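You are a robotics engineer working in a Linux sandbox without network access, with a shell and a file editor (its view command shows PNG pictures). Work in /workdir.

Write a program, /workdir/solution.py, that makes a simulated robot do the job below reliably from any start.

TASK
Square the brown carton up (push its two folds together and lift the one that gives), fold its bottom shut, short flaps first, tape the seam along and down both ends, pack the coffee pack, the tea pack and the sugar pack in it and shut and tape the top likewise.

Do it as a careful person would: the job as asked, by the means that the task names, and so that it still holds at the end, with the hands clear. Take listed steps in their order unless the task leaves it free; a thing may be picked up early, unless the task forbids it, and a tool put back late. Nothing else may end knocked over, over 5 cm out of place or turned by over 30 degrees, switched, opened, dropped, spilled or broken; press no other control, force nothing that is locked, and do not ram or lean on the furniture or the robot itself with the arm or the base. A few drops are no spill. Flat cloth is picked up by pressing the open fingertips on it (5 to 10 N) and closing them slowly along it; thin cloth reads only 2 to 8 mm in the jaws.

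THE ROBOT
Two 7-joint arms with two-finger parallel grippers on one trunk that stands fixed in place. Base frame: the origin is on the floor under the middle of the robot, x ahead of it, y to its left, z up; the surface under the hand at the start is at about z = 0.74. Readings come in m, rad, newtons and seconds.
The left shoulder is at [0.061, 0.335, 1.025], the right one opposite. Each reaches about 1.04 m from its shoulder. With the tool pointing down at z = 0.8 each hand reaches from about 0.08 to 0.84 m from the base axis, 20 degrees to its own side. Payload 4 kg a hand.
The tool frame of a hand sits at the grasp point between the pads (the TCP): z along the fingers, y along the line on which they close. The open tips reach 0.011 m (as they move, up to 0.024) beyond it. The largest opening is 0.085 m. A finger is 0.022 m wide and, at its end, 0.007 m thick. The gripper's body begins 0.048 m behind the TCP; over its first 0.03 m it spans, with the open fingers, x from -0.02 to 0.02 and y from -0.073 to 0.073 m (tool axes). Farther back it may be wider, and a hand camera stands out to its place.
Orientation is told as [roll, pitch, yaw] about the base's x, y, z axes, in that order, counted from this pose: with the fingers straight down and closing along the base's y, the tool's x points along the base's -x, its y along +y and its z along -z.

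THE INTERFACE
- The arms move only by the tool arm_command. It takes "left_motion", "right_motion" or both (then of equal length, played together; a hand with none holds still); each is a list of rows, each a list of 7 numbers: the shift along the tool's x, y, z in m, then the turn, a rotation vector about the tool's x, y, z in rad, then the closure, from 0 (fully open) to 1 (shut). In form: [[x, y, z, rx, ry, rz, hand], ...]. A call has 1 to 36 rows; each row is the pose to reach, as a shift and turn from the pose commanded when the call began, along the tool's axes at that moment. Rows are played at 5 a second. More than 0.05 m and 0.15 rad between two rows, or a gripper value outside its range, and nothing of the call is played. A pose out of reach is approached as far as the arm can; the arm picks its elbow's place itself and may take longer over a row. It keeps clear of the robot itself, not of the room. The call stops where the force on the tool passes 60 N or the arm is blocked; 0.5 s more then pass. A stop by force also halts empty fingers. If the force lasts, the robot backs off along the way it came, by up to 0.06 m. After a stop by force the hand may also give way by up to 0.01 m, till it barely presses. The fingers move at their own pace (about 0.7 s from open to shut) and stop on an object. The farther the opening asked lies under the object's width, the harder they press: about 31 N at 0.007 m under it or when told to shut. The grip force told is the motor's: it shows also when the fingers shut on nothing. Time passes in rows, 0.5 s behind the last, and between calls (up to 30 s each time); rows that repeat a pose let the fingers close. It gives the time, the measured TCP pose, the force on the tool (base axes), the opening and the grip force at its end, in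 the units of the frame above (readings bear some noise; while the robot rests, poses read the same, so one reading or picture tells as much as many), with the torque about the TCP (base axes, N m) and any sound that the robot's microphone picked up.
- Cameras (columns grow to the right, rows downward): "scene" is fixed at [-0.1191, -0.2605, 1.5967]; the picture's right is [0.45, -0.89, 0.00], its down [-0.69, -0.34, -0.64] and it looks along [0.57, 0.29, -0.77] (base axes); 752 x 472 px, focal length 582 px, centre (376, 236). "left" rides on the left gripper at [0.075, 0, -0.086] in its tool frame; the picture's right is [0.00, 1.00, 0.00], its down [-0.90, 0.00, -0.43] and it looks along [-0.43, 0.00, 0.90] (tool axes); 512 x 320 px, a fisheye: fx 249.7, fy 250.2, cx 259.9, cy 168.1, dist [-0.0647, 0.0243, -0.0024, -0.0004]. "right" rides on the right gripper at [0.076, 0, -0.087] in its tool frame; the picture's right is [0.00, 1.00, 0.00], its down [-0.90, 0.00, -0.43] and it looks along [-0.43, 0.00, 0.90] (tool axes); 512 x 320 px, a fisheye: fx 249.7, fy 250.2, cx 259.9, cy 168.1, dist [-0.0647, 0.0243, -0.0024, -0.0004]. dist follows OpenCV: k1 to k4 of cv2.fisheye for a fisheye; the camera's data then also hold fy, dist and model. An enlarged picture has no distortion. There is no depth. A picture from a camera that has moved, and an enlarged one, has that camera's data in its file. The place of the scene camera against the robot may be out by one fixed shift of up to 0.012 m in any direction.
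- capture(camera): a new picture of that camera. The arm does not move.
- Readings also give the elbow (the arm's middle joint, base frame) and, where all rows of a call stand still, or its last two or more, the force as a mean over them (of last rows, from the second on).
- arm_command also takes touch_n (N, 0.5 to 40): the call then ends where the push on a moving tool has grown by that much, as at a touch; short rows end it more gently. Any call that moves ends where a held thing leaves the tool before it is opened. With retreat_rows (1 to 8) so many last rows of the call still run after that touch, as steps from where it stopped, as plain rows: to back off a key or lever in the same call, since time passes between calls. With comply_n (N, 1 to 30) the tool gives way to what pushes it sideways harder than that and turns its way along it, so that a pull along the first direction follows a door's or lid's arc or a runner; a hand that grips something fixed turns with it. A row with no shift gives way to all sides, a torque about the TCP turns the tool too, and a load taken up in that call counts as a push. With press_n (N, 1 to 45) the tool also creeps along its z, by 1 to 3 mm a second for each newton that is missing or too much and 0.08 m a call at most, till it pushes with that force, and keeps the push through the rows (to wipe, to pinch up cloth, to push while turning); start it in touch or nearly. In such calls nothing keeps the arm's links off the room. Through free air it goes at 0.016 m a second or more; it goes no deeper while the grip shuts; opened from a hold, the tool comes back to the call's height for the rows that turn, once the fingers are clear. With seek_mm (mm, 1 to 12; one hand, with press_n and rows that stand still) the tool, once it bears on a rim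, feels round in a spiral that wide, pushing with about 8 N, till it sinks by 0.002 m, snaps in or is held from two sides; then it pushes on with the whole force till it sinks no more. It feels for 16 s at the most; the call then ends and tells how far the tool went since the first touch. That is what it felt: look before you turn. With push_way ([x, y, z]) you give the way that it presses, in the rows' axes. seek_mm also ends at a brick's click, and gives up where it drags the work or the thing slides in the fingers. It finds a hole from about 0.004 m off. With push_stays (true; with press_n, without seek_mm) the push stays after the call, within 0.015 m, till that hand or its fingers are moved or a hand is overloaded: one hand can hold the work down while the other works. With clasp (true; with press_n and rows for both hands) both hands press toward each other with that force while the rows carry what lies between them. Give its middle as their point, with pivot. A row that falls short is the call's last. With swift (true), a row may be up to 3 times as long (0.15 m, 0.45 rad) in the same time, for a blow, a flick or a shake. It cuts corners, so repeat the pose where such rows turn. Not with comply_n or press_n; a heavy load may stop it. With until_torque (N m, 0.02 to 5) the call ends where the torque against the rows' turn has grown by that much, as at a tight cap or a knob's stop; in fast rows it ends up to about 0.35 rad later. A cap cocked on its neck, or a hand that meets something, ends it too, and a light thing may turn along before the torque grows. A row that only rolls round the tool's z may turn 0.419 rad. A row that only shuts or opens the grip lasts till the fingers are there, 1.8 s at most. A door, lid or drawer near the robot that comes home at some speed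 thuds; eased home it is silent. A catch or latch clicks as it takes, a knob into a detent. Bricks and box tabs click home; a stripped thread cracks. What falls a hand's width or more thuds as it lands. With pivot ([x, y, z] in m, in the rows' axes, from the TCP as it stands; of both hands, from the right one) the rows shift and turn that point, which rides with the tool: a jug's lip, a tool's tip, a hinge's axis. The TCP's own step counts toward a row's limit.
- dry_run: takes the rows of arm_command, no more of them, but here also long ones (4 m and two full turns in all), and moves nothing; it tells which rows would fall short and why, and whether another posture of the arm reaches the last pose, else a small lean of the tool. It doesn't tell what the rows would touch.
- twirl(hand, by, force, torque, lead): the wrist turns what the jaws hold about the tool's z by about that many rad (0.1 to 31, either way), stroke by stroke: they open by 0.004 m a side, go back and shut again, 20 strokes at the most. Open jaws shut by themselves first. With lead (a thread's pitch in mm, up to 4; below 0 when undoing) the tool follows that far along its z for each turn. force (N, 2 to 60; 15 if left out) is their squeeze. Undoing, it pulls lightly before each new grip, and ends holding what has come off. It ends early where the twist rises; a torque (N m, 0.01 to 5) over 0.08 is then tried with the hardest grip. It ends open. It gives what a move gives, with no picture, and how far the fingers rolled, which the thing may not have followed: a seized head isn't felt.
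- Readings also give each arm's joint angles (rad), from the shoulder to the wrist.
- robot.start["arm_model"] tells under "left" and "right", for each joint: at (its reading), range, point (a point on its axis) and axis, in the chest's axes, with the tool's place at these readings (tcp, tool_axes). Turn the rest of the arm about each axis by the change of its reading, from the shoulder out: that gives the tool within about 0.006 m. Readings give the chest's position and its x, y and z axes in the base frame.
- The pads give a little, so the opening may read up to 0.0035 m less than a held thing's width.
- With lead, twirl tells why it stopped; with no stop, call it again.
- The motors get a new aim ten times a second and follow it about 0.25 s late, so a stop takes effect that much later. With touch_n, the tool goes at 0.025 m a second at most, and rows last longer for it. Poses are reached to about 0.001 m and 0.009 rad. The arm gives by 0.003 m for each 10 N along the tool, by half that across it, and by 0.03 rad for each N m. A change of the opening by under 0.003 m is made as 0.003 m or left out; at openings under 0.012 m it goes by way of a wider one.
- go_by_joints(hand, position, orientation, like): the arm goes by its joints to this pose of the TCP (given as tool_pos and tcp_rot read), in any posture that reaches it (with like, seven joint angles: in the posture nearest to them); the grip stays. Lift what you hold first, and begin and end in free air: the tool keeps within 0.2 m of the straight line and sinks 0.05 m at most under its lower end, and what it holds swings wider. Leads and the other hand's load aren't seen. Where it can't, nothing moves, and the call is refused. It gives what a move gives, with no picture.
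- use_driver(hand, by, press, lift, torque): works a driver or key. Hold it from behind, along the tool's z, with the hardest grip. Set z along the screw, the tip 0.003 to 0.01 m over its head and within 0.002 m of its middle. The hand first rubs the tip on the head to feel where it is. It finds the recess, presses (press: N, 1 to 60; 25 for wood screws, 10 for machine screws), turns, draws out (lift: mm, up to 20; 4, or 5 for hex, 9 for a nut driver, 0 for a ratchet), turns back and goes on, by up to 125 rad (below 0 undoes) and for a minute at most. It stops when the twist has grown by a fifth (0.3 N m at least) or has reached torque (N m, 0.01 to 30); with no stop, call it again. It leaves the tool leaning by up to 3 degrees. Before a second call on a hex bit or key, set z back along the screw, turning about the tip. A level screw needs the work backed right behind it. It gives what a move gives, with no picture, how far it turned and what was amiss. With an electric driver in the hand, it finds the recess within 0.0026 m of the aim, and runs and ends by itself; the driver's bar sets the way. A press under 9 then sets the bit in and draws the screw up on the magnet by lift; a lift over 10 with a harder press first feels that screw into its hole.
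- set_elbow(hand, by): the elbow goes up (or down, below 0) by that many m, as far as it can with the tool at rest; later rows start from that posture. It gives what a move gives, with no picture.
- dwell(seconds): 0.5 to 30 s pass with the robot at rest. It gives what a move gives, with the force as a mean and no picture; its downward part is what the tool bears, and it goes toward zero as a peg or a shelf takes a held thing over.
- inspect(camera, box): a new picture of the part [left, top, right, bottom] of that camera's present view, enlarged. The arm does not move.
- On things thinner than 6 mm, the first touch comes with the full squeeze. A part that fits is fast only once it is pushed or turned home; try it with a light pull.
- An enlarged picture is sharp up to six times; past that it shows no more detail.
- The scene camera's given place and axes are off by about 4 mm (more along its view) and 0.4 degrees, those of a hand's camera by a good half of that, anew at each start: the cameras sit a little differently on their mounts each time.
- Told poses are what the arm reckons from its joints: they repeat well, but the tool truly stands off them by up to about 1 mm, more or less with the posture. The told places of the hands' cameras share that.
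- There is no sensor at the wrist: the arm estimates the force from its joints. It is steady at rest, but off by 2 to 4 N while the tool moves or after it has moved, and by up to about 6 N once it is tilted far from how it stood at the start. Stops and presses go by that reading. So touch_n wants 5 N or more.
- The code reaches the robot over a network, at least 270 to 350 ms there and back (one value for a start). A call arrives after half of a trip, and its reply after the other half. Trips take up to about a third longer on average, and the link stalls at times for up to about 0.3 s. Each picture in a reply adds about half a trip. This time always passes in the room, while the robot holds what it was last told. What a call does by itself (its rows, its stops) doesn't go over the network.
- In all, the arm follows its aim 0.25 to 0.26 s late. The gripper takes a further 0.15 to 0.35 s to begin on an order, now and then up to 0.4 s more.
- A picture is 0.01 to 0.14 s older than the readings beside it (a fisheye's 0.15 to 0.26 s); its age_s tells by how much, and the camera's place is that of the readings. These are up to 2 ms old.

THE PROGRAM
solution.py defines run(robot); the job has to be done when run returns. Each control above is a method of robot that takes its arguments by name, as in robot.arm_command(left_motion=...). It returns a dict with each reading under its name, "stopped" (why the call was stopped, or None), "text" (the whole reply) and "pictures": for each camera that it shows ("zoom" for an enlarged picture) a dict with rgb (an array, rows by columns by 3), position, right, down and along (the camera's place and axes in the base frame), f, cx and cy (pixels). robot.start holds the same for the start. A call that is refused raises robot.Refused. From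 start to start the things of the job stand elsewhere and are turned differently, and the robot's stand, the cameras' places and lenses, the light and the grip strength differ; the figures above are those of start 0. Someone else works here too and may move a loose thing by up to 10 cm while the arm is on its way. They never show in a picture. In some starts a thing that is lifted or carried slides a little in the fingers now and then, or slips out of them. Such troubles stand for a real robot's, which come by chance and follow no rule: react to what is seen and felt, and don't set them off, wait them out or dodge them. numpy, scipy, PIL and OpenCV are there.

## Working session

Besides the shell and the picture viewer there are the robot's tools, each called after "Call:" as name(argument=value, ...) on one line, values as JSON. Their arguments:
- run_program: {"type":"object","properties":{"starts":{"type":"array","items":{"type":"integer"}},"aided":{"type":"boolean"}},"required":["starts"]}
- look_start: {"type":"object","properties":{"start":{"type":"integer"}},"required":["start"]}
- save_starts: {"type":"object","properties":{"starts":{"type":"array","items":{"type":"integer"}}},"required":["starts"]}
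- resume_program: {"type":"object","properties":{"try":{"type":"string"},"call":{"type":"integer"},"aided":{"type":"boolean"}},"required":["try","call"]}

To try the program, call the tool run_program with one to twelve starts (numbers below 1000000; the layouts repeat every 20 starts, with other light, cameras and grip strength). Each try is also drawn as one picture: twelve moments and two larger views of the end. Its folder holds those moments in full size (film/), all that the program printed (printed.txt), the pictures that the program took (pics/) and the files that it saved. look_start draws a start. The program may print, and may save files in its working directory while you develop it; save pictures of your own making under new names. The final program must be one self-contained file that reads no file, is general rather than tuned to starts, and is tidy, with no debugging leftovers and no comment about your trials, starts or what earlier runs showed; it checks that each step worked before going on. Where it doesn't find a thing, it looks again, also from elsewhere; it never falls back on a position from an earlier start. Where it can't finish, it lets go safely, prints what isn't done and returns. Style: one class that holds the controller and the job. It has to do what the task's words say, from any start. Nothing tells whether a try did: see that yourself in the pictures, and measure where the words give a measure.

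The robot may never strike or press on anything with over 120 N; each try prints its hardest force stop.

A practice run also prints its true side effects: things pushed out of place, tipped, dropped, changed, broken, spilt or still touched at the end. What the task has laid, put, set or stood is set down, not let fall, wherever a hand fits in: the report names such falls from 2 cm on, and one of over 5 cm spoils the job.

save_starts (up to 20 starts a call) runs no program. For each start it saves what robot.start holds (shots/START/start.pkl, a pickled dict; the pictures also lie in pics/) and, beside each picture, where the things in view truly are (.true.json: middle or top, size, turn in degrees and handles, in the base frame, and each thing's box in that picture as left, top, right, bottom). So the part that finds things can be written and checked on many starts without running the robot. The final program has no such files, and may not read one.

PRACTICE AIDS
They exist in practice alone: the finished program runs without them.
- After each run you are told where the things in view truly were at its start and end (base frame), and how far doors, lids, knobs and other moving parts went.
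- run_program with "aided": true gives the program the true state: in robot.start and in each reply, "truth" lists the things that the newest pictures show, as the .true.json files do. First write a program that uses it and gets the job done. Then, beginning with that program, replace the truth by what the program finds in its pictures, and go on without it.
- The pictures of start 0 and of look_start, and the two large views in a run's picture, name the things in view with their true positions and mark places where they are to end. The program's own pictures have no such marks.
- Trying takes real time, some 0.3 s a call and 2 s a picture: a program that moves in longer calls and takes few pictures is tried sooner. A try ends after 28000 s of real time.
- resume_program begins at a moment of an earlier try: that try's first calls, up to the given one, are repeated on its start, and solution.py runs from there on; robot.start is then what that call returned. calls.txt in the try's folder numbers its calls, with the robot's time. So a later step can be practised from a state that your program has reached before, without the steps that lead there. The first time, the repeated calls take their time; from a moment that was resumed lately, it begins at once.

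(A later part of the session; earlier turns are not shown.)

Call:
run_program(starts=[113,119,105,126,132,134,121,122], aided=true)

```text
start 113: the program ran to its end; ended at 1542 s after 511 calls; force stops 0; side effects: none; picture: runs/052_start113/film.png
truly, at the start (base frame, m): brown carton middle [0.538, -0.103, 0.742], turned -110.0 degrees; coffee pack middle [0.442, 0.057, 0.76], turned -172.0 degrees; brown carton inside top [0.496, -0.088, 0.813], turned -110.0 degrees; tea pack middle [0.487, 0.193, 0.759], turned 65.0 degrees; sugar pack middle [0.678, 0.146, 0.756], turned -170.0 degrees; brown carton back wall middle [0.49, -0.235, 0.751], turned to 178.0 degrees (shut 90.0, open 0.0); brown carton back bottom flap middle [0.409, -0.205, 0.751], turned to 0.0 degrees (shut 90.0, open 0.0); brown carton back top flap middle [0.571, -0.264, 0.751], turned to 0.0 degrees (shut 90.0, open 0.0); red tape gun middle [0.498, -0.446, 0.769], turned 19.0 degrees; brown carton left bottom flap middle [0.471, -0.047, 0.748], turned to 0.0 degrees (shut 90.0, open 0.0); brown carton left wall middle [0.548, -0.075, 0.748], turned to 2.0 degrees (shut 90.0, open 0.0); brown carton front bottom flap middle [0.457, -0.074, 0.742], turned to 0.0 degrees (shut 90.0, open 0.0); brown carton front top flap middle [0.619, -0.133, 0.742], turned to 0.0 degrees (shut 90.0, open 0.0); brown carton left top flap middle [0.626, -0.103, 0.748], turned to 0.0 degrees (shut 90.0, open 0.0); serving board middle [0.53, 0.415, 0.748], turned -90.0 degrees; carton leaflet middle [0.819, -0.144, 0.873], turned -92.0 degrees
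truly, at the end (base frame, m): brown carton middle [0.522, -0.077, 0.792], turned -90.0 degrees; brown carton right top flap middle [0.449, -0.145, 0.839], turned to 89.8 degrees (shut 90.0, open 0.0); brown carton left top flap middle [0.451, -0.013, 0.839], turned to 89.8 degrees (shut 90.0, open 0.0); brown carton right wall middle [0.449, -0.181, 0.792], turned to 88.4 degrees (shut 90.0, open 0.0); brown carton back top flap middle [0.414, -0.081, 0.843], turned to 90.1 degrees (shut 90.0, open 0.0); brown carton left wall middle [0.45, 0.023, 0.792], turned to 88.4 degrees (shut 90.0, open 0.0); brown carton front top flap middle [0.486, -0.077, 0.843], turned to 90.2 degrees (shut 90.0, open 0.0); brown carton back wall middle [0.378, -0.08, 0.792], turned to 91.6 degrees (shut 90.0, open 0.0); red tape gun middle [0.499, -0.45, 0.769], turned 19.0 degrees
truly, parts that move: brown carton back wall turns from 90 (shut) to 0 (open) degrees: 178 at the start, 45 to 178 on the way, 91.6 at the end; brown carton back bottom flap turns from 90 (shut) to 0 (open) degrees: 0 at the start, 0 to 90.3 on the way, 90 at the end; brown carton back top flap turns from 90 (shut) to 0 (open) degrees: 0 at the start, -0.2 to 91 on the way, 90.1 at the end; brown carton left bottom flap turns from 90 (shut) to 0 (open) degrees: 0 at the start, 0 to 149.1 on the way, 89.7 at the end; brown carton left wall turns from 90 (shut) to 0 (open) degrees: 2 at the start, 2 to 135 on the way, 88.4 at the end; brown carton front bottom flap turns from 90 (shut) to 0 (open) degrees: 0 at the start, 0 to 90.3 on the way, 90 at the end; brown carton front top flap turns from 90 (shut) to 0 (open) degrees: 0 at the start, -0.4 to 90.3 on the way, 90.2 at the end; brown carton left top flap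 turns from 90 (shut) to 0 (open) degrees: 0 at the start, 0 to 105.4 on the way, 89.8 at the end
all done

start 119: the program ran to its end; ended at 1647 s after 537 calls; force stops 0; side effects: none; picture: runs/052_start119/film.png
truly, at the start (base frame, m): brown carton middle [0.458, -0.002, 0.742], turned -81.0 degrees; coffee pack middle [0.4, 0.173, 0.76], turned 105.0 degrees; brown carton inside top [0.414, -0.01, 0.813], turned -81.0 degrees; tea pack middle [0.643, 0.199, 0.759], turned -14.0 degrees; sugar pack middle [0.666, -0.033, 0.756], turned -90.0 degrees; brown carton back bottom flap middle [0.395, -0.154, 0.751], turned to 0.0 degrees (shut 90.0, open 0.0); brown carton back wall middle [0.48, -0.141, 0.751], turned to 178.0 degrees (shut 90.0, open 0.0); brown carton right bottom flap middle [0.404, -0.183, 0.744], turned to -0.0 degrees (shut 90.0, open 0.0); brown carton right wall middle [0.485, -0.171, 0.744], turned to 2.0 degrees (shut 90.0, open 0.0); brown carton left top flap middle [0.535, 0.04, 0.748], turned to 0.0 degrees (shut 90.0, open 0.0); brown carton left wall middle [0.453, 0.027, 0.748], turned to 2.0 degrees (shut 90.0, open 0.0); serving board middle [0.53, 0.465, 0.748], turned -90.0 degrees; brown carton back top flap middle [0.566, -0.127, 0.751], turned to 0.0 degrees (shut 90.0, open 0.0); brown carton right top flap middle [0.566, -0.157, 0.744], turned to -0.0 degrees (shut 90.0, open 0.0); brown carton front top flap middle [0.543, 0.011, 0.742], turned to 0.0 degrees (shut 90.0, open 0.0); brown carton left bottom flap middle [0.372, 0.014, 0.748], turned to 0.0 degrees (shut 90.0, open 0.0)
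truly, at the end (base frame, m): brown carton middle [0.522, -0.002, 0.792], turned -91.0 degrees; brown carton left top flap middle [0.451, 0.067, 0.839], turned to 89.8 degrees (shut 90.0, open 0.0); brown carton right top flap middle [0.449, -0.065, 0.839], turned to 89.9 degrees (shut 90.0, open 0.0); brown carton left wall middle [0.452, 0.103, 0.792], turned to 90.9 degrees (shut 90.0, open 0.0); brown carton right wall middle [0.447, -0.101, 0.792], turned to 90.9 degrees (shut 90.0, open 0.0); brown carton back top flap middle [0.414, 0.003, 0.843], turned to 90.1 degrees (shut 90.0, open 0.0); brown carton front top flap middle [0.486, -0.001, 0.843], turned to 90.2 degrees (shut 90.0, open 0.0); brown carton back wall middle [0.378, 0.004, 0.792], turned to 89.1 degrees (shut 90.0, open 0.0); red tape gun middle [0.551, -0.368, 0.769], turned 4.0 degrees; serving board middle [0.53, 0.465, 0.748], turned -90.0 degrees
truly, parts that move: brown carton back bottom flap turns from 90 (shut) to 0 (open) degrees: 0 at the start, 0 to 90.3 on the way, 90 at the end; brown carton back wall turns from 90 (shut) to 0 (open) degrees: 178 at the start, 45 to 178 on the way, 89.1 at the end; brown carton right bottom flap turns from 90 (shut) to 0 (open) degrees: -0 at the start, -0 to 148 on the way, 89.7 at the end; brown carton right wall turns from 90 (shut) to 0 (open) degrees: 2 at the start, 2 to 135 on the way, 90.9 at the end; brown carton left top flap turns from 90 (shut) to 0 (open) degrees: 0 at the start, 0 to 105.3 on the way, 89.8 at the end; brown carton left wall turns from 90 (shut) to 0 (open) degrees: 2 at the start, 2 to 135 on the way, 90.9 at the end; brown carton back top flap turns from 90 (shut) to 0 (open) degrees: 0 at the start, -1.1 to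 90.3 on the way, 90.1 at the end; brown carton right top flap turns from 90 (shut) to 0 (open) degrees: -0 at the start, -0 to 104.6 on the way, 89.9 at the end
all done

start 105: the program ran to its end; ended at 1548 s after 516 calls; force stops 0; side effects: none; picture: runs/052_start105/film.png
truly, at the start (base frame, m): brown carton middle [0.446, -0.055, 0.742], turned -76.0 degrees; coffee pack middle [0.324, 0.219, 0.76], turned 125.0 degrees; brown carton inside top [0.403, -0.066, 0.813], turned -76.0 degrees; tea pack middle [0.453, 0.132, 0.759], turned -40.0 degrees; sugar pack middle [0.668, 0.156, 0.756], turned 117.0 degrees; brown carton back wall middle [0.48, -0.191, 0.751], turned to 178.0 degrees (shut 90.0, open 0.0); brown carton right wall middle [0.487, -0.221, 0.744], turned to 2.0 degrees (shut 90.0, open 0.0); brown carton back top flap middle [0.564, -0.17, 0.751], turned to 0.0 degrees (shut 90.0, open 0.0); brown carton right top flap middle [0.567, -0.2, 0.744], turned to -0.0 degrees (shut 90.0, open 0.0); brown carton back bottom flap middle [0.396, -0.212, 0.751], turned to 0.0 degrees (shut 90.0, open 0.0); brown carton right bottom flap middle [0.407, -0.24, 0.744], turned to -0.0 degrees (shut 90.0, open 0.0); red tape gun middle [0.457, -0.407, 0.769], turned 0.0 degrees; carton leaflet middle [0.766, -0.149, 0.873], turned -92.0 degrees; brown carton front top flap middle [0.53, -0.034, 0.742], turned to 0.0 degrees (shut 90.0, open 0.0); brown carton left wall middle [0.438, -0.026, 0.748], turned to 2.0 degrees (shut 90.0, open 0.0); brown carton front bottom flap middle [0.362, -0.077, 0.742], turned to 0.0 degrees (shut 90.0, open 0.0)
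truly, at the end (base frame, m): brown carton middle [0.522, -0.051, 0.792], turned -91.0 degrees; brown carton right top flap middle [0.449, -0.115, 0.839], turned to 89.8 degrees (shut 90.0, open 0.0); brown carton left top flap middle [0.451, 0.017, 0.839], turned to 89.8 degrees (shut 90.0, open 0.0); brown carton right wall middle [0.448, -0.151, 0.792], turned to 90.2 degrees (shut 90.0, open 0.0); brown carton left wall middle [0.452, 0.053, 0.792], turned to 90.2 degrees (shut 90.0, open 0.0); brown carton front top flap middle [0.486, -0.05, 0.843], turned to 90.2 degrees (shut 90.0, open 0.0); brown carton back top flap middle [0.414, -0.048, 0.843], turned to 90.2 degrees (shut 90.0, open 0.0); red tape gun middle [0.463, -0.407, 0.769], turned 0.0 degrees; brown carton back wall middle [0.378, -0.048, 0.792], turned to 89.8 degrees (shut 90.0, open 0.0); carton leaflet middle [0.766, -0.149, 0.873], turned -92.0 degrees
truly, parts that move: brown carton back wall turns from 90 (shut) to 0 (open) degrees: 178 at the start, 47.1 to 178 on the way, 89.8 at the end; brown carton right wall turns from 90 (shut) to 0 (open) degrees: 2 at the start, 2 to 132.9 on the way, 90.2 at the end; brown carton back top flap turns from 90 (shut) to 0 (open) degrees: 0 at the start, -0.3 to 91.3 on the way, 90.2 at the end; brown carton right top flap turns from 90 (shut) to 0 (open) degrees: -0 at the start, -0 to 106.4 on the way, 89.8 at the end; brown carton back bottom flap turns from 90 (shut) to 0 (open) degrees: 0 at the start, 0 to 90.3 on the way, 90 at the end; brown carton right bottom flap turns from 90 (shut) to 0 (open) degrees: -0 at the start, -0 to 149.6 on the way, 89.7 at the end; brown carton front top flap turns from 90 (shut) to 0 (open) degrees: 0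 at the start, -0.8 to 90.3 on the way, 90.2 at the end; brown carton left wall turns from 90 (shut) to 0 (open) degrees: 2 at the start, 2 to 132.9 on the way, 90.2 at the end
all done

start 126: the program ran to its end; ended at 1286 s after 448 calls; force stops 0; side effects: none; picture: runs/052_start126/film.png
truly, at the start (base frame, m): coffee pack middle [0.494, 0.106, 0.76], turned 6.0 degrees; brown carton inside top [0.535, -0.136, 0.813], turned -115.0 degrees; tea pack middle [0.492, 0.198, 0.759], turned -88.0 degrees; sugar pack middle [0.655, 0.046, 0.756], turned 102.0 degrees; brown carton back bottom flap middle [0.438, -0.245, 0.751], turned to 0.0 degrees (shut 90.0, open 0.0); brown carton right bottom flap middle [0.428, -0.273, 0.744], turned to -0.0 degrees (shut 90.0, open 0.0); brown carton back wall middle [0.515, -0.282, 0.751], turned to 178.0 degrees (shut 90.0, open 0.0); brown carton front bottom flap middle [0.498, -0.118, 0.742], turned to 0.0 degrees (shut 90.0, open 0.0); brown carton left bottom flap middle [0.514, -0.093, 0.748], turned to 0.0 degrees (shut 90.0, open 0.0); brown carton right wall middle [0.502, -0.309, 0.744], turned to 2.0 degrees (shut 90.0, open 0.0); brown carton left wall middle [0.589, -0.128, 0.748], turned to 2.0 degrees (shut 90.0, open 0.0); brown carton back top flap middle [0.593, -0.319, 0.751], turned to 0.0 degrees (shut 90.0, open 0.0); brown carton right top flap middle [0.577, -0.344, 0.744], turned to -0.0 degrees (shut 90.0, open 0.0); serving board middle [0.53, 0.415, 0.748], turned -90.0 degrees; brown carton front top flap middle [0.654, -0.193, 0.742], turned to 0.0 degrees (shut 90.0, open 0.0); brown carton left top flap middle [0.663, -0.164, 0.748], turned to 0.0 degrees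 (shut 90.0, open 0.0)
truly, at the end (base frame, m): brown carton middle [0.521, -0.141, 0.792], turned -89.0 degrees; coffee pack middle [0.452, -0.152, 0.767], turned -88.0 degrees; brown carton inside top [0.45, -0.142, 0.748], turned -89.0 degrees; tea pack middle [0.452, -0.188, 0.806], turned 93.0 degrees; sugar pack middle [0.655, 0.046, 0.756], turned 102.0 degrees; brown carton back top flap middle [0.378, -0.146, 0.879], turned to -0.2 degrees (shut 90.0, open 0.0); brown carton left top flap middle [0.448, -0.042, 0.875], turned to 0.0 degrees (shut 90.0, open 0.0); brown carton front top flap middle [0.522, -0.141, 0.879], turned to -0.4 degrees (shut 90.0, open 0.0); brown carton right top flap middle [0.451, -0.245, 0.875], turned to -0.0 degrees (shut 90.0, open 0.0); brown carton back wall middle [0.378, -0.146, 0.792], turned to 91.4 degrees (shut 90.0, open 0.0); brown carton left wall middle [0.448, -0.042, 0.792], turned to 88.6 degrees (shut 90.0, open 0.0); brown carton right wall middle [0.451, -0.245, 0.792], turned to 88.6 degrees (shut 90.0, open 0.0); brown carton left bottom flap middle [0.45, -0.077, 0.745], turned to 89.7 degrees (shut 90.0, open 0.0); brown carton back bottom flap middle [0.413, -0.145, 0.742], turned to 90.0 degrees (shut 90.0, open 0.0); brown carton front bottom flap middle [0.486, -0.141, 0.742], turned to 90.0 degrees (shut 90.0, open 0.0); brown carton right bottom flap middle [0.45, -0.21, 0.745], turned to 89.7 degrees (shut 90.0, open 0.0)
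truly, parts that move: brown carton back bottom flap turns from 90 (shut) to 0 (open) degrees: 0 at the start, 0 to 90.3 on the way, 90 at the end; brown carton right bottom flap turns from 90 (shut) to 0 (open) degrees: -0 at the start, -0 to 150.3 on the way, 89.7 at the end; brown carton back wall turns from 90 (shut) to 0 (open) degrees: 178 at the start, 45 to 178 on the way, 91.4 at the end; brown carton front bottom flap turns from 90 (shut) to 0 (open) degrees: 0 at the start, 0 to 90.3 on the way, 90 at the end; brown carton left bottom flap turns from 90 (shut) to 0 (open) degrees: 0 at the start, 0 to 148.1 on the way, 89.7 at the end; brown carton right wall turns from 90 (shut) to 0 (open) degrees: 2 at the start, 2 to 135 on the way, 88.6 at the end; brown carton left wall turns from 90 (shut) to 0 (open) degrees: 2 at the start, 2 to 135 on the way, 88.6 at the end; brown carton back top flap turns from 90 (shut) to 0 (open) degrees: 0 at the start, -0.2 to 1.7 on the way, -0.2 at the end
The tea slipped out of the hand; looking for it.
Stopped, because the tea could not be carried. Not done: pack the coffee, the tea and the sugar; fold the top shut; tape the top; extra

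start 132: the program ran to its end; ended at 789 s after 259 calls; force stops 0; side effects: carton right top is still touched; picture: runs/052_start132/film.png
truly, at the start (base frame, m): brown carton middle [0.547, -0.066, 0.742], turned -103.0 degrees; coffee pack middle [0.369, 0.11, 0.76], turned 2.0 degrees; brown carton inside top [0.504, -0.056, 0.813], turned -103.0 degrees; tea pack middle [0.356, 0.227, 0.759], turned 166.0 degrees; sugar pack middle [0.531, 0.14, 0.756], turned -40.0 degrees; brown carton back wall middle [0.515, -0.202, 0.751], turned to 178.0 degrees (shut 90.0, open 0.0); brown carton right wall middle [0.508, -0.232, 0.744], turned to 2.0 degrees (shut 90.0, open 0.0); brown carton back bottom flap middle [0.431, -0.182, 0.751], turned to 0.0 degrees (shut 90.0, open 0.0); brown carton back top flap middle [0.599, -0.222, 0.751], turned to 0.0 degrees (shut 90.0, open 0.0); brown carton right bottom flap middle [0.428, -0.212, 0.744], turned to -0.0 degrees (shut 90.0, open 0.0); red tape gun middle [0.507, -0.392, 0.769], turned 25.0 degrees; brown carton front bottom flap middle [0.464, -0.046, 0.742], turned to 0.0 degrees (shut 90.0, open 0.0); brown carton left wall middle [0.554, -0.037, 0.748], turned to 2.0 degrees (shut 90.0, open 0.0); brown carton front top flap middle [0.631, -0.086, 0.742], turned to 0.0 degrees (shut 90.0, open 0.0); brown carton left bottom flap middle [0.474, -0.018, 0.748], turned to 0.0 degrees (shut 90.0, open 0.0); brown carton left top flap middle [0.635, -0.056, 0.748], turned to 0.0 degrees (shut 90.0, open 0.0)
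truly, at the end (base frame, m): brown carton middle [0.194, 0.051, 0.851], turned -180.0 degrees; coffee pack middle [0.459, 0.275, 0.76], turned 0.0 degrees; tea pack middle [0.356, 0.227, 0.759], turned 166.0 degrees; sugar pack middle [0.533, 0.185, 0.756], turned 0.0 degrees; brown carton left top flap middle [0.324, -0.021, 0.867], turned to 0.0 degrees (shut 90.0, open 0.0); brown carton left wall middle [0.265, -0.021, 0.924], turned to 90.0 degrees (shut 90.0, open 0.0); red tape gun middle [0.508, -0.396, 0.769], turned 26.0 degrees; carton leaflet middle [0.784, -0.135, 0.873], turned -90.0 degrees; brown carton left bottom flap middle [0.206, -0.021, 0.932], turned to 89.6 degrees (shut 90.0, open 0.0); brown carton back top flap middle [0.256, -0.092, 0.791], turned to 0.9 degrees (shut 90.0, open 0.0); brown carton front top flap middle [0.256, 0.051, 0.791], turned to 0.4 degrees (shut 90.0, open 0.0); brown carton back wall middle [0.194, -0.093, 0.851], turned to 90.0 degrees (shut 90.0, open 0.0)
truly, parts that move: brown carton back wall turns from 90 (shut) to 0 (open) degrees: 178 at the start, 46.8 to 178 on the way, 90 at the end; brown carton right wall turns from 90 (shut) to 0 (open) degrees: 2 at the start, 2 to 133.2 on the way, 90 at the end; brown carton back bottom flap turns from 90 (shut) to 0 (open) degrees: 0 at the start, 0 to 90.3 on the way, 88.1 at the end; brown carton back top flap turns from 90 (shut) to 0 (open) degrees: 0 at the start, -0.4 to 1.5 on the way, 0.9 at the end; brown carton right bottom flap turns from 90 (shut) to 0 (open) degrees: -0 at the start, -0 to 149.1 on the way, 89.6 at the end; brown carton front bottom flap turns from 90 (shut) to 0 (open) degrees: 0 at the start, 0 to 90.3 on the way, 88.6 at the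 end; brown carton left wall turns from 90 (shut) to 0 (open) degrees: 2 at the start, 2 to 133.2 on the way, 90 at the end; brown carton front top flap turns from 90 (shut) to 0 (open) degrees: 0 at the start, 0 to 1.1 on the way, 0.4 at the end
Stopped, because the carton does not stand as it should. Not done: tape the bottom; turn the carton upright; pack the coffee, the tea and the sugar; fold the top shut; tape the top; extra

start 134: the program ran to its end; ended at 1507 s after 502 calls; force stops 0; side effects: none; picture: runs/052_start134/film.png
truly, at the start (base frame, m): brown carton middle [0.495, -0.093, 0.742], turned -93.0 degrees; coffee pack middle [0.385, 0.126, 0.76], turned 52.0 degrees; brown carton inside top [0.451, -0.09, 0.813], turned -93.0 degrees; tea pack middle [0.458, 0.24, 0.759], turned 15.0 degrees; sugar pack middle [0.652, 0.224, 0.756], turned -135.0 degrees; brown carton back wall middle [0.488, -0.233, 0.751], turned to 178.0 degrees (shut 90.0, open 0.0); brown carton right wall middle [0.486, -0.263, 0.744], turned to 2.0 degrees (shut 90.0, open 0.0); brown carton back top flap middle [0.574, -0.237, 0.751], turned to 0.0 degrees (shut 90.0, open 0.0); brown carton back bottom flap middle [0.402, -0.228, 0.751], turned to 0.0 degrees (shut 90.0, open 0.0); brown carton right top flap middle [0.569, -0.267, 0.744], turned to -0.0 degrees (shut 90.0, open 0.0); brown carton right bottom flap middle [0.404, -0.258, 0.744], turned to -0.0 degrees (shut 90.0, open 0.0); brown carton left wall middle [0.497, -0.063, 0.748], turned to 2.0 degrees (shut 90.0, open 0.0); brown carton front top flap middle [0.582, -0.097, 0.742], turned to 0.0 degrees (shut 90.0, open 0.0); brown carton front bottom flap middle [0.409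, -0.088, 0.742], turned to 0.0 degrees (shut 90.0, open 0.0); brown carton left top flap middle [0.579, -0.067, 0.748], turned to 0.0 degrees (shut 90.0, open 0.0); brown carton left bottom flap middle [0.415, -0.058, 0.748], turned to 0.0 degrees (shut 90.0, open 0.0)
truly, at the end (base frame, m): brown carton middle [0.516, -0.089, 0.792], turned -90.0 degrees; brown carton right top flap middle [0.443, -0.157, 0.839], turned to 89.8 degrees (shut 90.0, open 0.0); brown carton left top flap middle [0.446, -0.025, 0.839], turned to 89.8 degrees (shut 90.0, open 0.0); brown carton right wall middle [0.444, -0.193, 0.792], turned to 87.9 degrees (shut 90.0, open 0.0); brown carton left wall middle [0.445, 0.011, 0.792], turned to 87.9 degrees (shut 90.0, open 0.0); brown carton back top flap middle [0.408, -0.093, 0.843], turned to 90.1 degrees (shut 90.0, open 0.0); brown carton front top flap middle [0.481, -0.089, 0.843], turned to 90.2 degrees (shut 90.0, open 0.0); brown carton back wall middle [0.373, -0.093, 0.792], turned to 92.1 degrees (shut 90.0, open 0.0); red tape gun middle [0.619, -0.453, 0.769], turned 6.0 degrees
truly, parts that move: brown carton back wall turns from 90 (shut) to 0 (open) degrees: 178 at the start, 45 to 178 on the way, 92.1 at the end; brown carton right wall turns from 90 (shut) to 0 (open) degrees: 2 at the start, 2 to 135 on the way, 87.9 at the end; brown carton back top flap turns from 90 (shut) to 0 (open) degrees: 0 at the start, -0.3 to 90.9 on the way, 90.1 at the end; brown carton back bottom flap turns from 90 (shut) to 0 (open) degrees: 0 at the start, 0 to 90.3 on the way, 90 at the end; brown carton right top flap turns from 90 (shut) to 0 (open) degrees: -0 at the start, -0 to 106.4 on the way, 89.8 at the end; brown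 carton right bottom flap turns from 90 (shut) to 0 (open) degrees: -0 at the start, -0 to 150.3 on the way, 89.7 at the end; brown carton left wall turns from 90 (shut) to 0 (open) degrees: 2 at the start, 2 to 135 on the way, 87.9 at the end; brown carton front top flap turns from 90 (shut) to 0 (open) degrees: 0 at the start, -0.6 to 90.3 on the way, 90.2 at the end
all done

start 121: the program ran to its end; ended at 1519 s after 510 calls; force stops 0; side effects: none; picture: runs/052_start121/film.png
truly, at the start (base frame, m): brown carton middle [0.387, -0.133, 0.742], turned -69.0 degrees; coffee pack middle [0.378, 0.068, 0.76], turned 88.0 degrees; brown carton inside top [0.346, -0.149, 0.813], turned -69.0 degrees; tea pack middle [0.363, 0.184, 0.759], turned -127.0 degrees; sugar pack middle [0.497, 0.082, 0.756], turned 101.0 degrees; brown carton back wall middle [0.438, -0.264, 0.751], turned to 178.0 degrees (shut 90.0, open 0.0); brown carton back top flap middle [0.518, -0.232, 0.751], turned to 0.0 degrees (shut 90.0, open 0.0); brown carton back bottom flap middle [0.358, -0.295, 0.751], turned to 0.0 degrees (shut 90.0, open 0.0); brown carton front top flap middle [0.468, -0.102, 0.742], turned to 0.0 degrees (shut 90.0, open 0.0); brown carton left wall middle [0.376, -0.105, 0.748], turned to 2.0 degrees (shut 90.0, open 0.0); brown carton left top flap middle [0.453, -0.075, 0.748], turned to 0.0 degrees (shut 90.0, open 0.0); brown carton front bottom flap middle [0.307, -0.165, 0.742], turned to 0.0 degrees (shut 90.0, open 0.0); red tape gun middle [0.53, -0.482, 0.769], turned 3.0 degrees; brown carton left bottom flap middle [0.299, -0.135, 0.748], turned to 0.0 degrees (shut 90.0, open 0.0); carton leaflet middle [0.745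, -0.108, 0.873], turned -98.0 degrees; serving board middle [0.48, 0.415, 0.748], turned -90.0 degrees
truly, at the end (base frame, m): brown carton middle [0.492, -0.124, 0.792], turned -90.0 degrees; brown carton right top flap middle [0.42, -0.19, 0.839], turned to 89.9 degrees (shut 90.0, open 0.0); brown carton left top flap middle [0.421, -0.058, 0.839], turned to 89.9 degrees (shut 90.0, open 0.0); brown carton right wall middle [0.42, -0.226, 0.792], turned to 89.7 degrees (shut 90.0, open 0.0); brown carton left wall middle [0.421, -0.022, 0.792], turned to 89.7 degrees (shut 90.0, open 0.0); brown carton back top flap middle [0.384, -0.124, 0.843], turned to 90.2 degrees (shut 90.0, open 0.0); brown carton front top flap middle [0.456, -0.124, 0.843], turned to 90.2 degrees (shut 90.0, open 0.0); brown carton back wall middle [0.348, -0.124, 0.792], turned to 90.3 degrees (shut 90.0, open 0.0); red tape gun middle [0.532, -0.487, 0.769], turned 2.0 degrees
truly, parts that move: brown carton back wall turns from 90 (shut) to 0 (open) degrees: 178 at the start, 46.1 to 178 on the way, 90.3 at the end; brown carton back top flap turns from 90 (shut) to 0 (open) degrees: 0 at the start, -0.1 to 91.4 on the way, 90.2 at the end; brown carton back bottom flap turns from 90 (shut) to 0 (open) degrees: 0 at the start, 0 to 90.3 on the way, 90 at the end; brown carton front top flap turns from 90 (shut) to 0 (open) degrees: 0 at the start, -0.6 to 90.3 on the way, 90.2 at the end; brown carton left wall turns from 90 (shut) to 0 (open) degrees: 2 at the start, 2 to 133.9 on the way, 89.7 at the end; brown carton left top flap turns from 90 (shut) to 0 (open) degrees: 0 at the start, 0 to 105.5 on the way, 89.9 at the end; brown carton front bottom flap turns from 90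 (shut) to 0 (open) degrees: 0 at the start, 0 to 90.3 on the way, 90 at the end; brown carton left bottom flap turns from 90 (shut) to 0 (open) degrees: 0 at the start, 0 to 149 on the way, 89.7 at the end
all done

start 122: the program ran to its end; ended at 1651 s after 556 calls; force stops 0; side effects: none; picture: runs/052_start122/film.png
truly, at the start (base frame, m): brown carton middle [0.597, -0.014, 0.742], turned -86.0 degrees; coffee pack middle [0.437, 0.176, 0.76], turned 91.0 degrees; brown carton inside top [0.552, -0.017, 0.813], turned -86.0 degrees; tea pack middle [0.696, 0.23, 0.759], turned -75.0 degrees; sugar pack middle [0.563, 0.228, 0.756], turned -179.0 degrees; brown carton back bottom flap middle [0.52, -0.16, 0.751], turned to 0.0 degrees (shut 90.0, open 0.0); brown carton back wall middle [0.607, -0.154, 0.751], turned to 178.0 degrees (shut 90.0, open 0.0); brown carton right bottom flap middle [0.526, -0.189, 0.744], turned to -0.0 degrees (shut 90.0, open 0.0); brown carton front bottom flap middle [0.511, -0.02, 0.742], turned to 0.0 degrees (shut 90.0, open 0.0); brown carton right wall middle [0.609, -0.184, 0.744], turned to 2.0 degrees (shut 90.0, open 0.0); brown carton left bottom flap middle [0.513, 0.01, 0.748], turned to 0.0 degrees (shut 90.0, open 0.0); brown carton left wall middle [0.595, 0.016, 0.748], turned to 2.0 degrees (shut 90.0, open 0.0); brown carton back top flap middle [0.693, -0.148, 0.751], turned to 0.0 degrees (shut 90.0, open 0.0); brown carton right top flap middle [0.691, -0.178, 0.744], turned to -0.0 degrees (shut 90.0, open 0.0); brown carton front top flap middle [0.683, -0.008, 0.742], turned to 0.0 degrees (shut 90.0, open 0.0); brown carton left top flap middle [0.677, 0.022,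 0.748], turned to 0.0 degrees (shut 90.0, open 0.0)
truly, at the end (base frame, m): brown carton middle [0.558, 0.03, 0.792], turned -91.0 degrees; brown carton left top flap middle [0.487, 0.096, 0.839], turned to 89.7 degrees (shut 90.0, open 0.0); brown carton right top flap middle [0.484, -0.036, 0.839], turned to 89.7 degrees (shut 90.0, open 0.0); brown carton left wall middle [0.487, 0.132, 0.792], turned to 88.9 degrees (shut 90.0, open 0.0); brown carton right wall middle [0.484, -0.072, 0.792], turned to 88.9 degrees (shut 90.0, open 0.0); brown carton front top flap middle [0.522, 0.031, 0.843], turned to 90.1 degrees (shut 90.0, open 0.0); brown carton back top flap middle [0.45, 0.029, 0.843], turned to 90.0 degrees (shut 90.0, open 0.0); brown carton back wall middle [0.414, 0.03, 0.792], turned to 91.1 degrees (shut 90.0, open 0.0); red tape gun middle [0.543, -0.336, 0.769], turned 3.0 degrees; carton leaflet middle [0.834, -0.115, 0.873], turned -86.0 degrees
truly, parts that move: brown carton back bottom flap turns from 90 (shut) to 0 (open) degrees: 0 at the start, 0 to 90.3 on the way, 90 at the end; brown carton back wall turns from 90 (shut) to 0 (open) degrees: 178 at the start, 45.1 to 178 on the way, 91.1 at the end; brown carton right bottom flap turns from 90 (shut) to 0 (open) degrees: -0 at the start, -0 to 147.8 on the way, 89.7 at the end; brown carton front bottom flap turns from 90 (shut) to 0 (open) degrees: 0 at the start, 0 to 90.3 on the way, 90 at the end; brown carton right wall turns from 90 (shut) to 0 (open) degrees: 2 at the start, 2 to 134.9 on the way, 88.9 at the end; brown carton left bottom flap turns from 90 (shut) to 0 (open) degrees: 0 at the start, 0 to 148.4 on the way, 89.7 at the end; brown carton left wall turns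 from 90 (shut) to 0 (open) degrees: 2 at the start, 2 to 134.9 on the way, 88.9 at the end; brown carton back top flap turns from 90 (shut) to 0 (open) degrees: 0 at the start, -0.5 to 91.1 on the way, 90 at the end
The sugar slipped out of the hand; looking for it.
The sugar slipped out of the hand; looking for it.
```

```bash
cd /workdir; wc -l src/main.py; ls
```

```text
1311 src/main.py
dev
fm.py
jumps.py
kin.py
lg.py
lib.py
mk.sh
mk2.py
off.py
pics
runs
shots
solution.py
src
start0
sv.py
t
tmp
v.py
```

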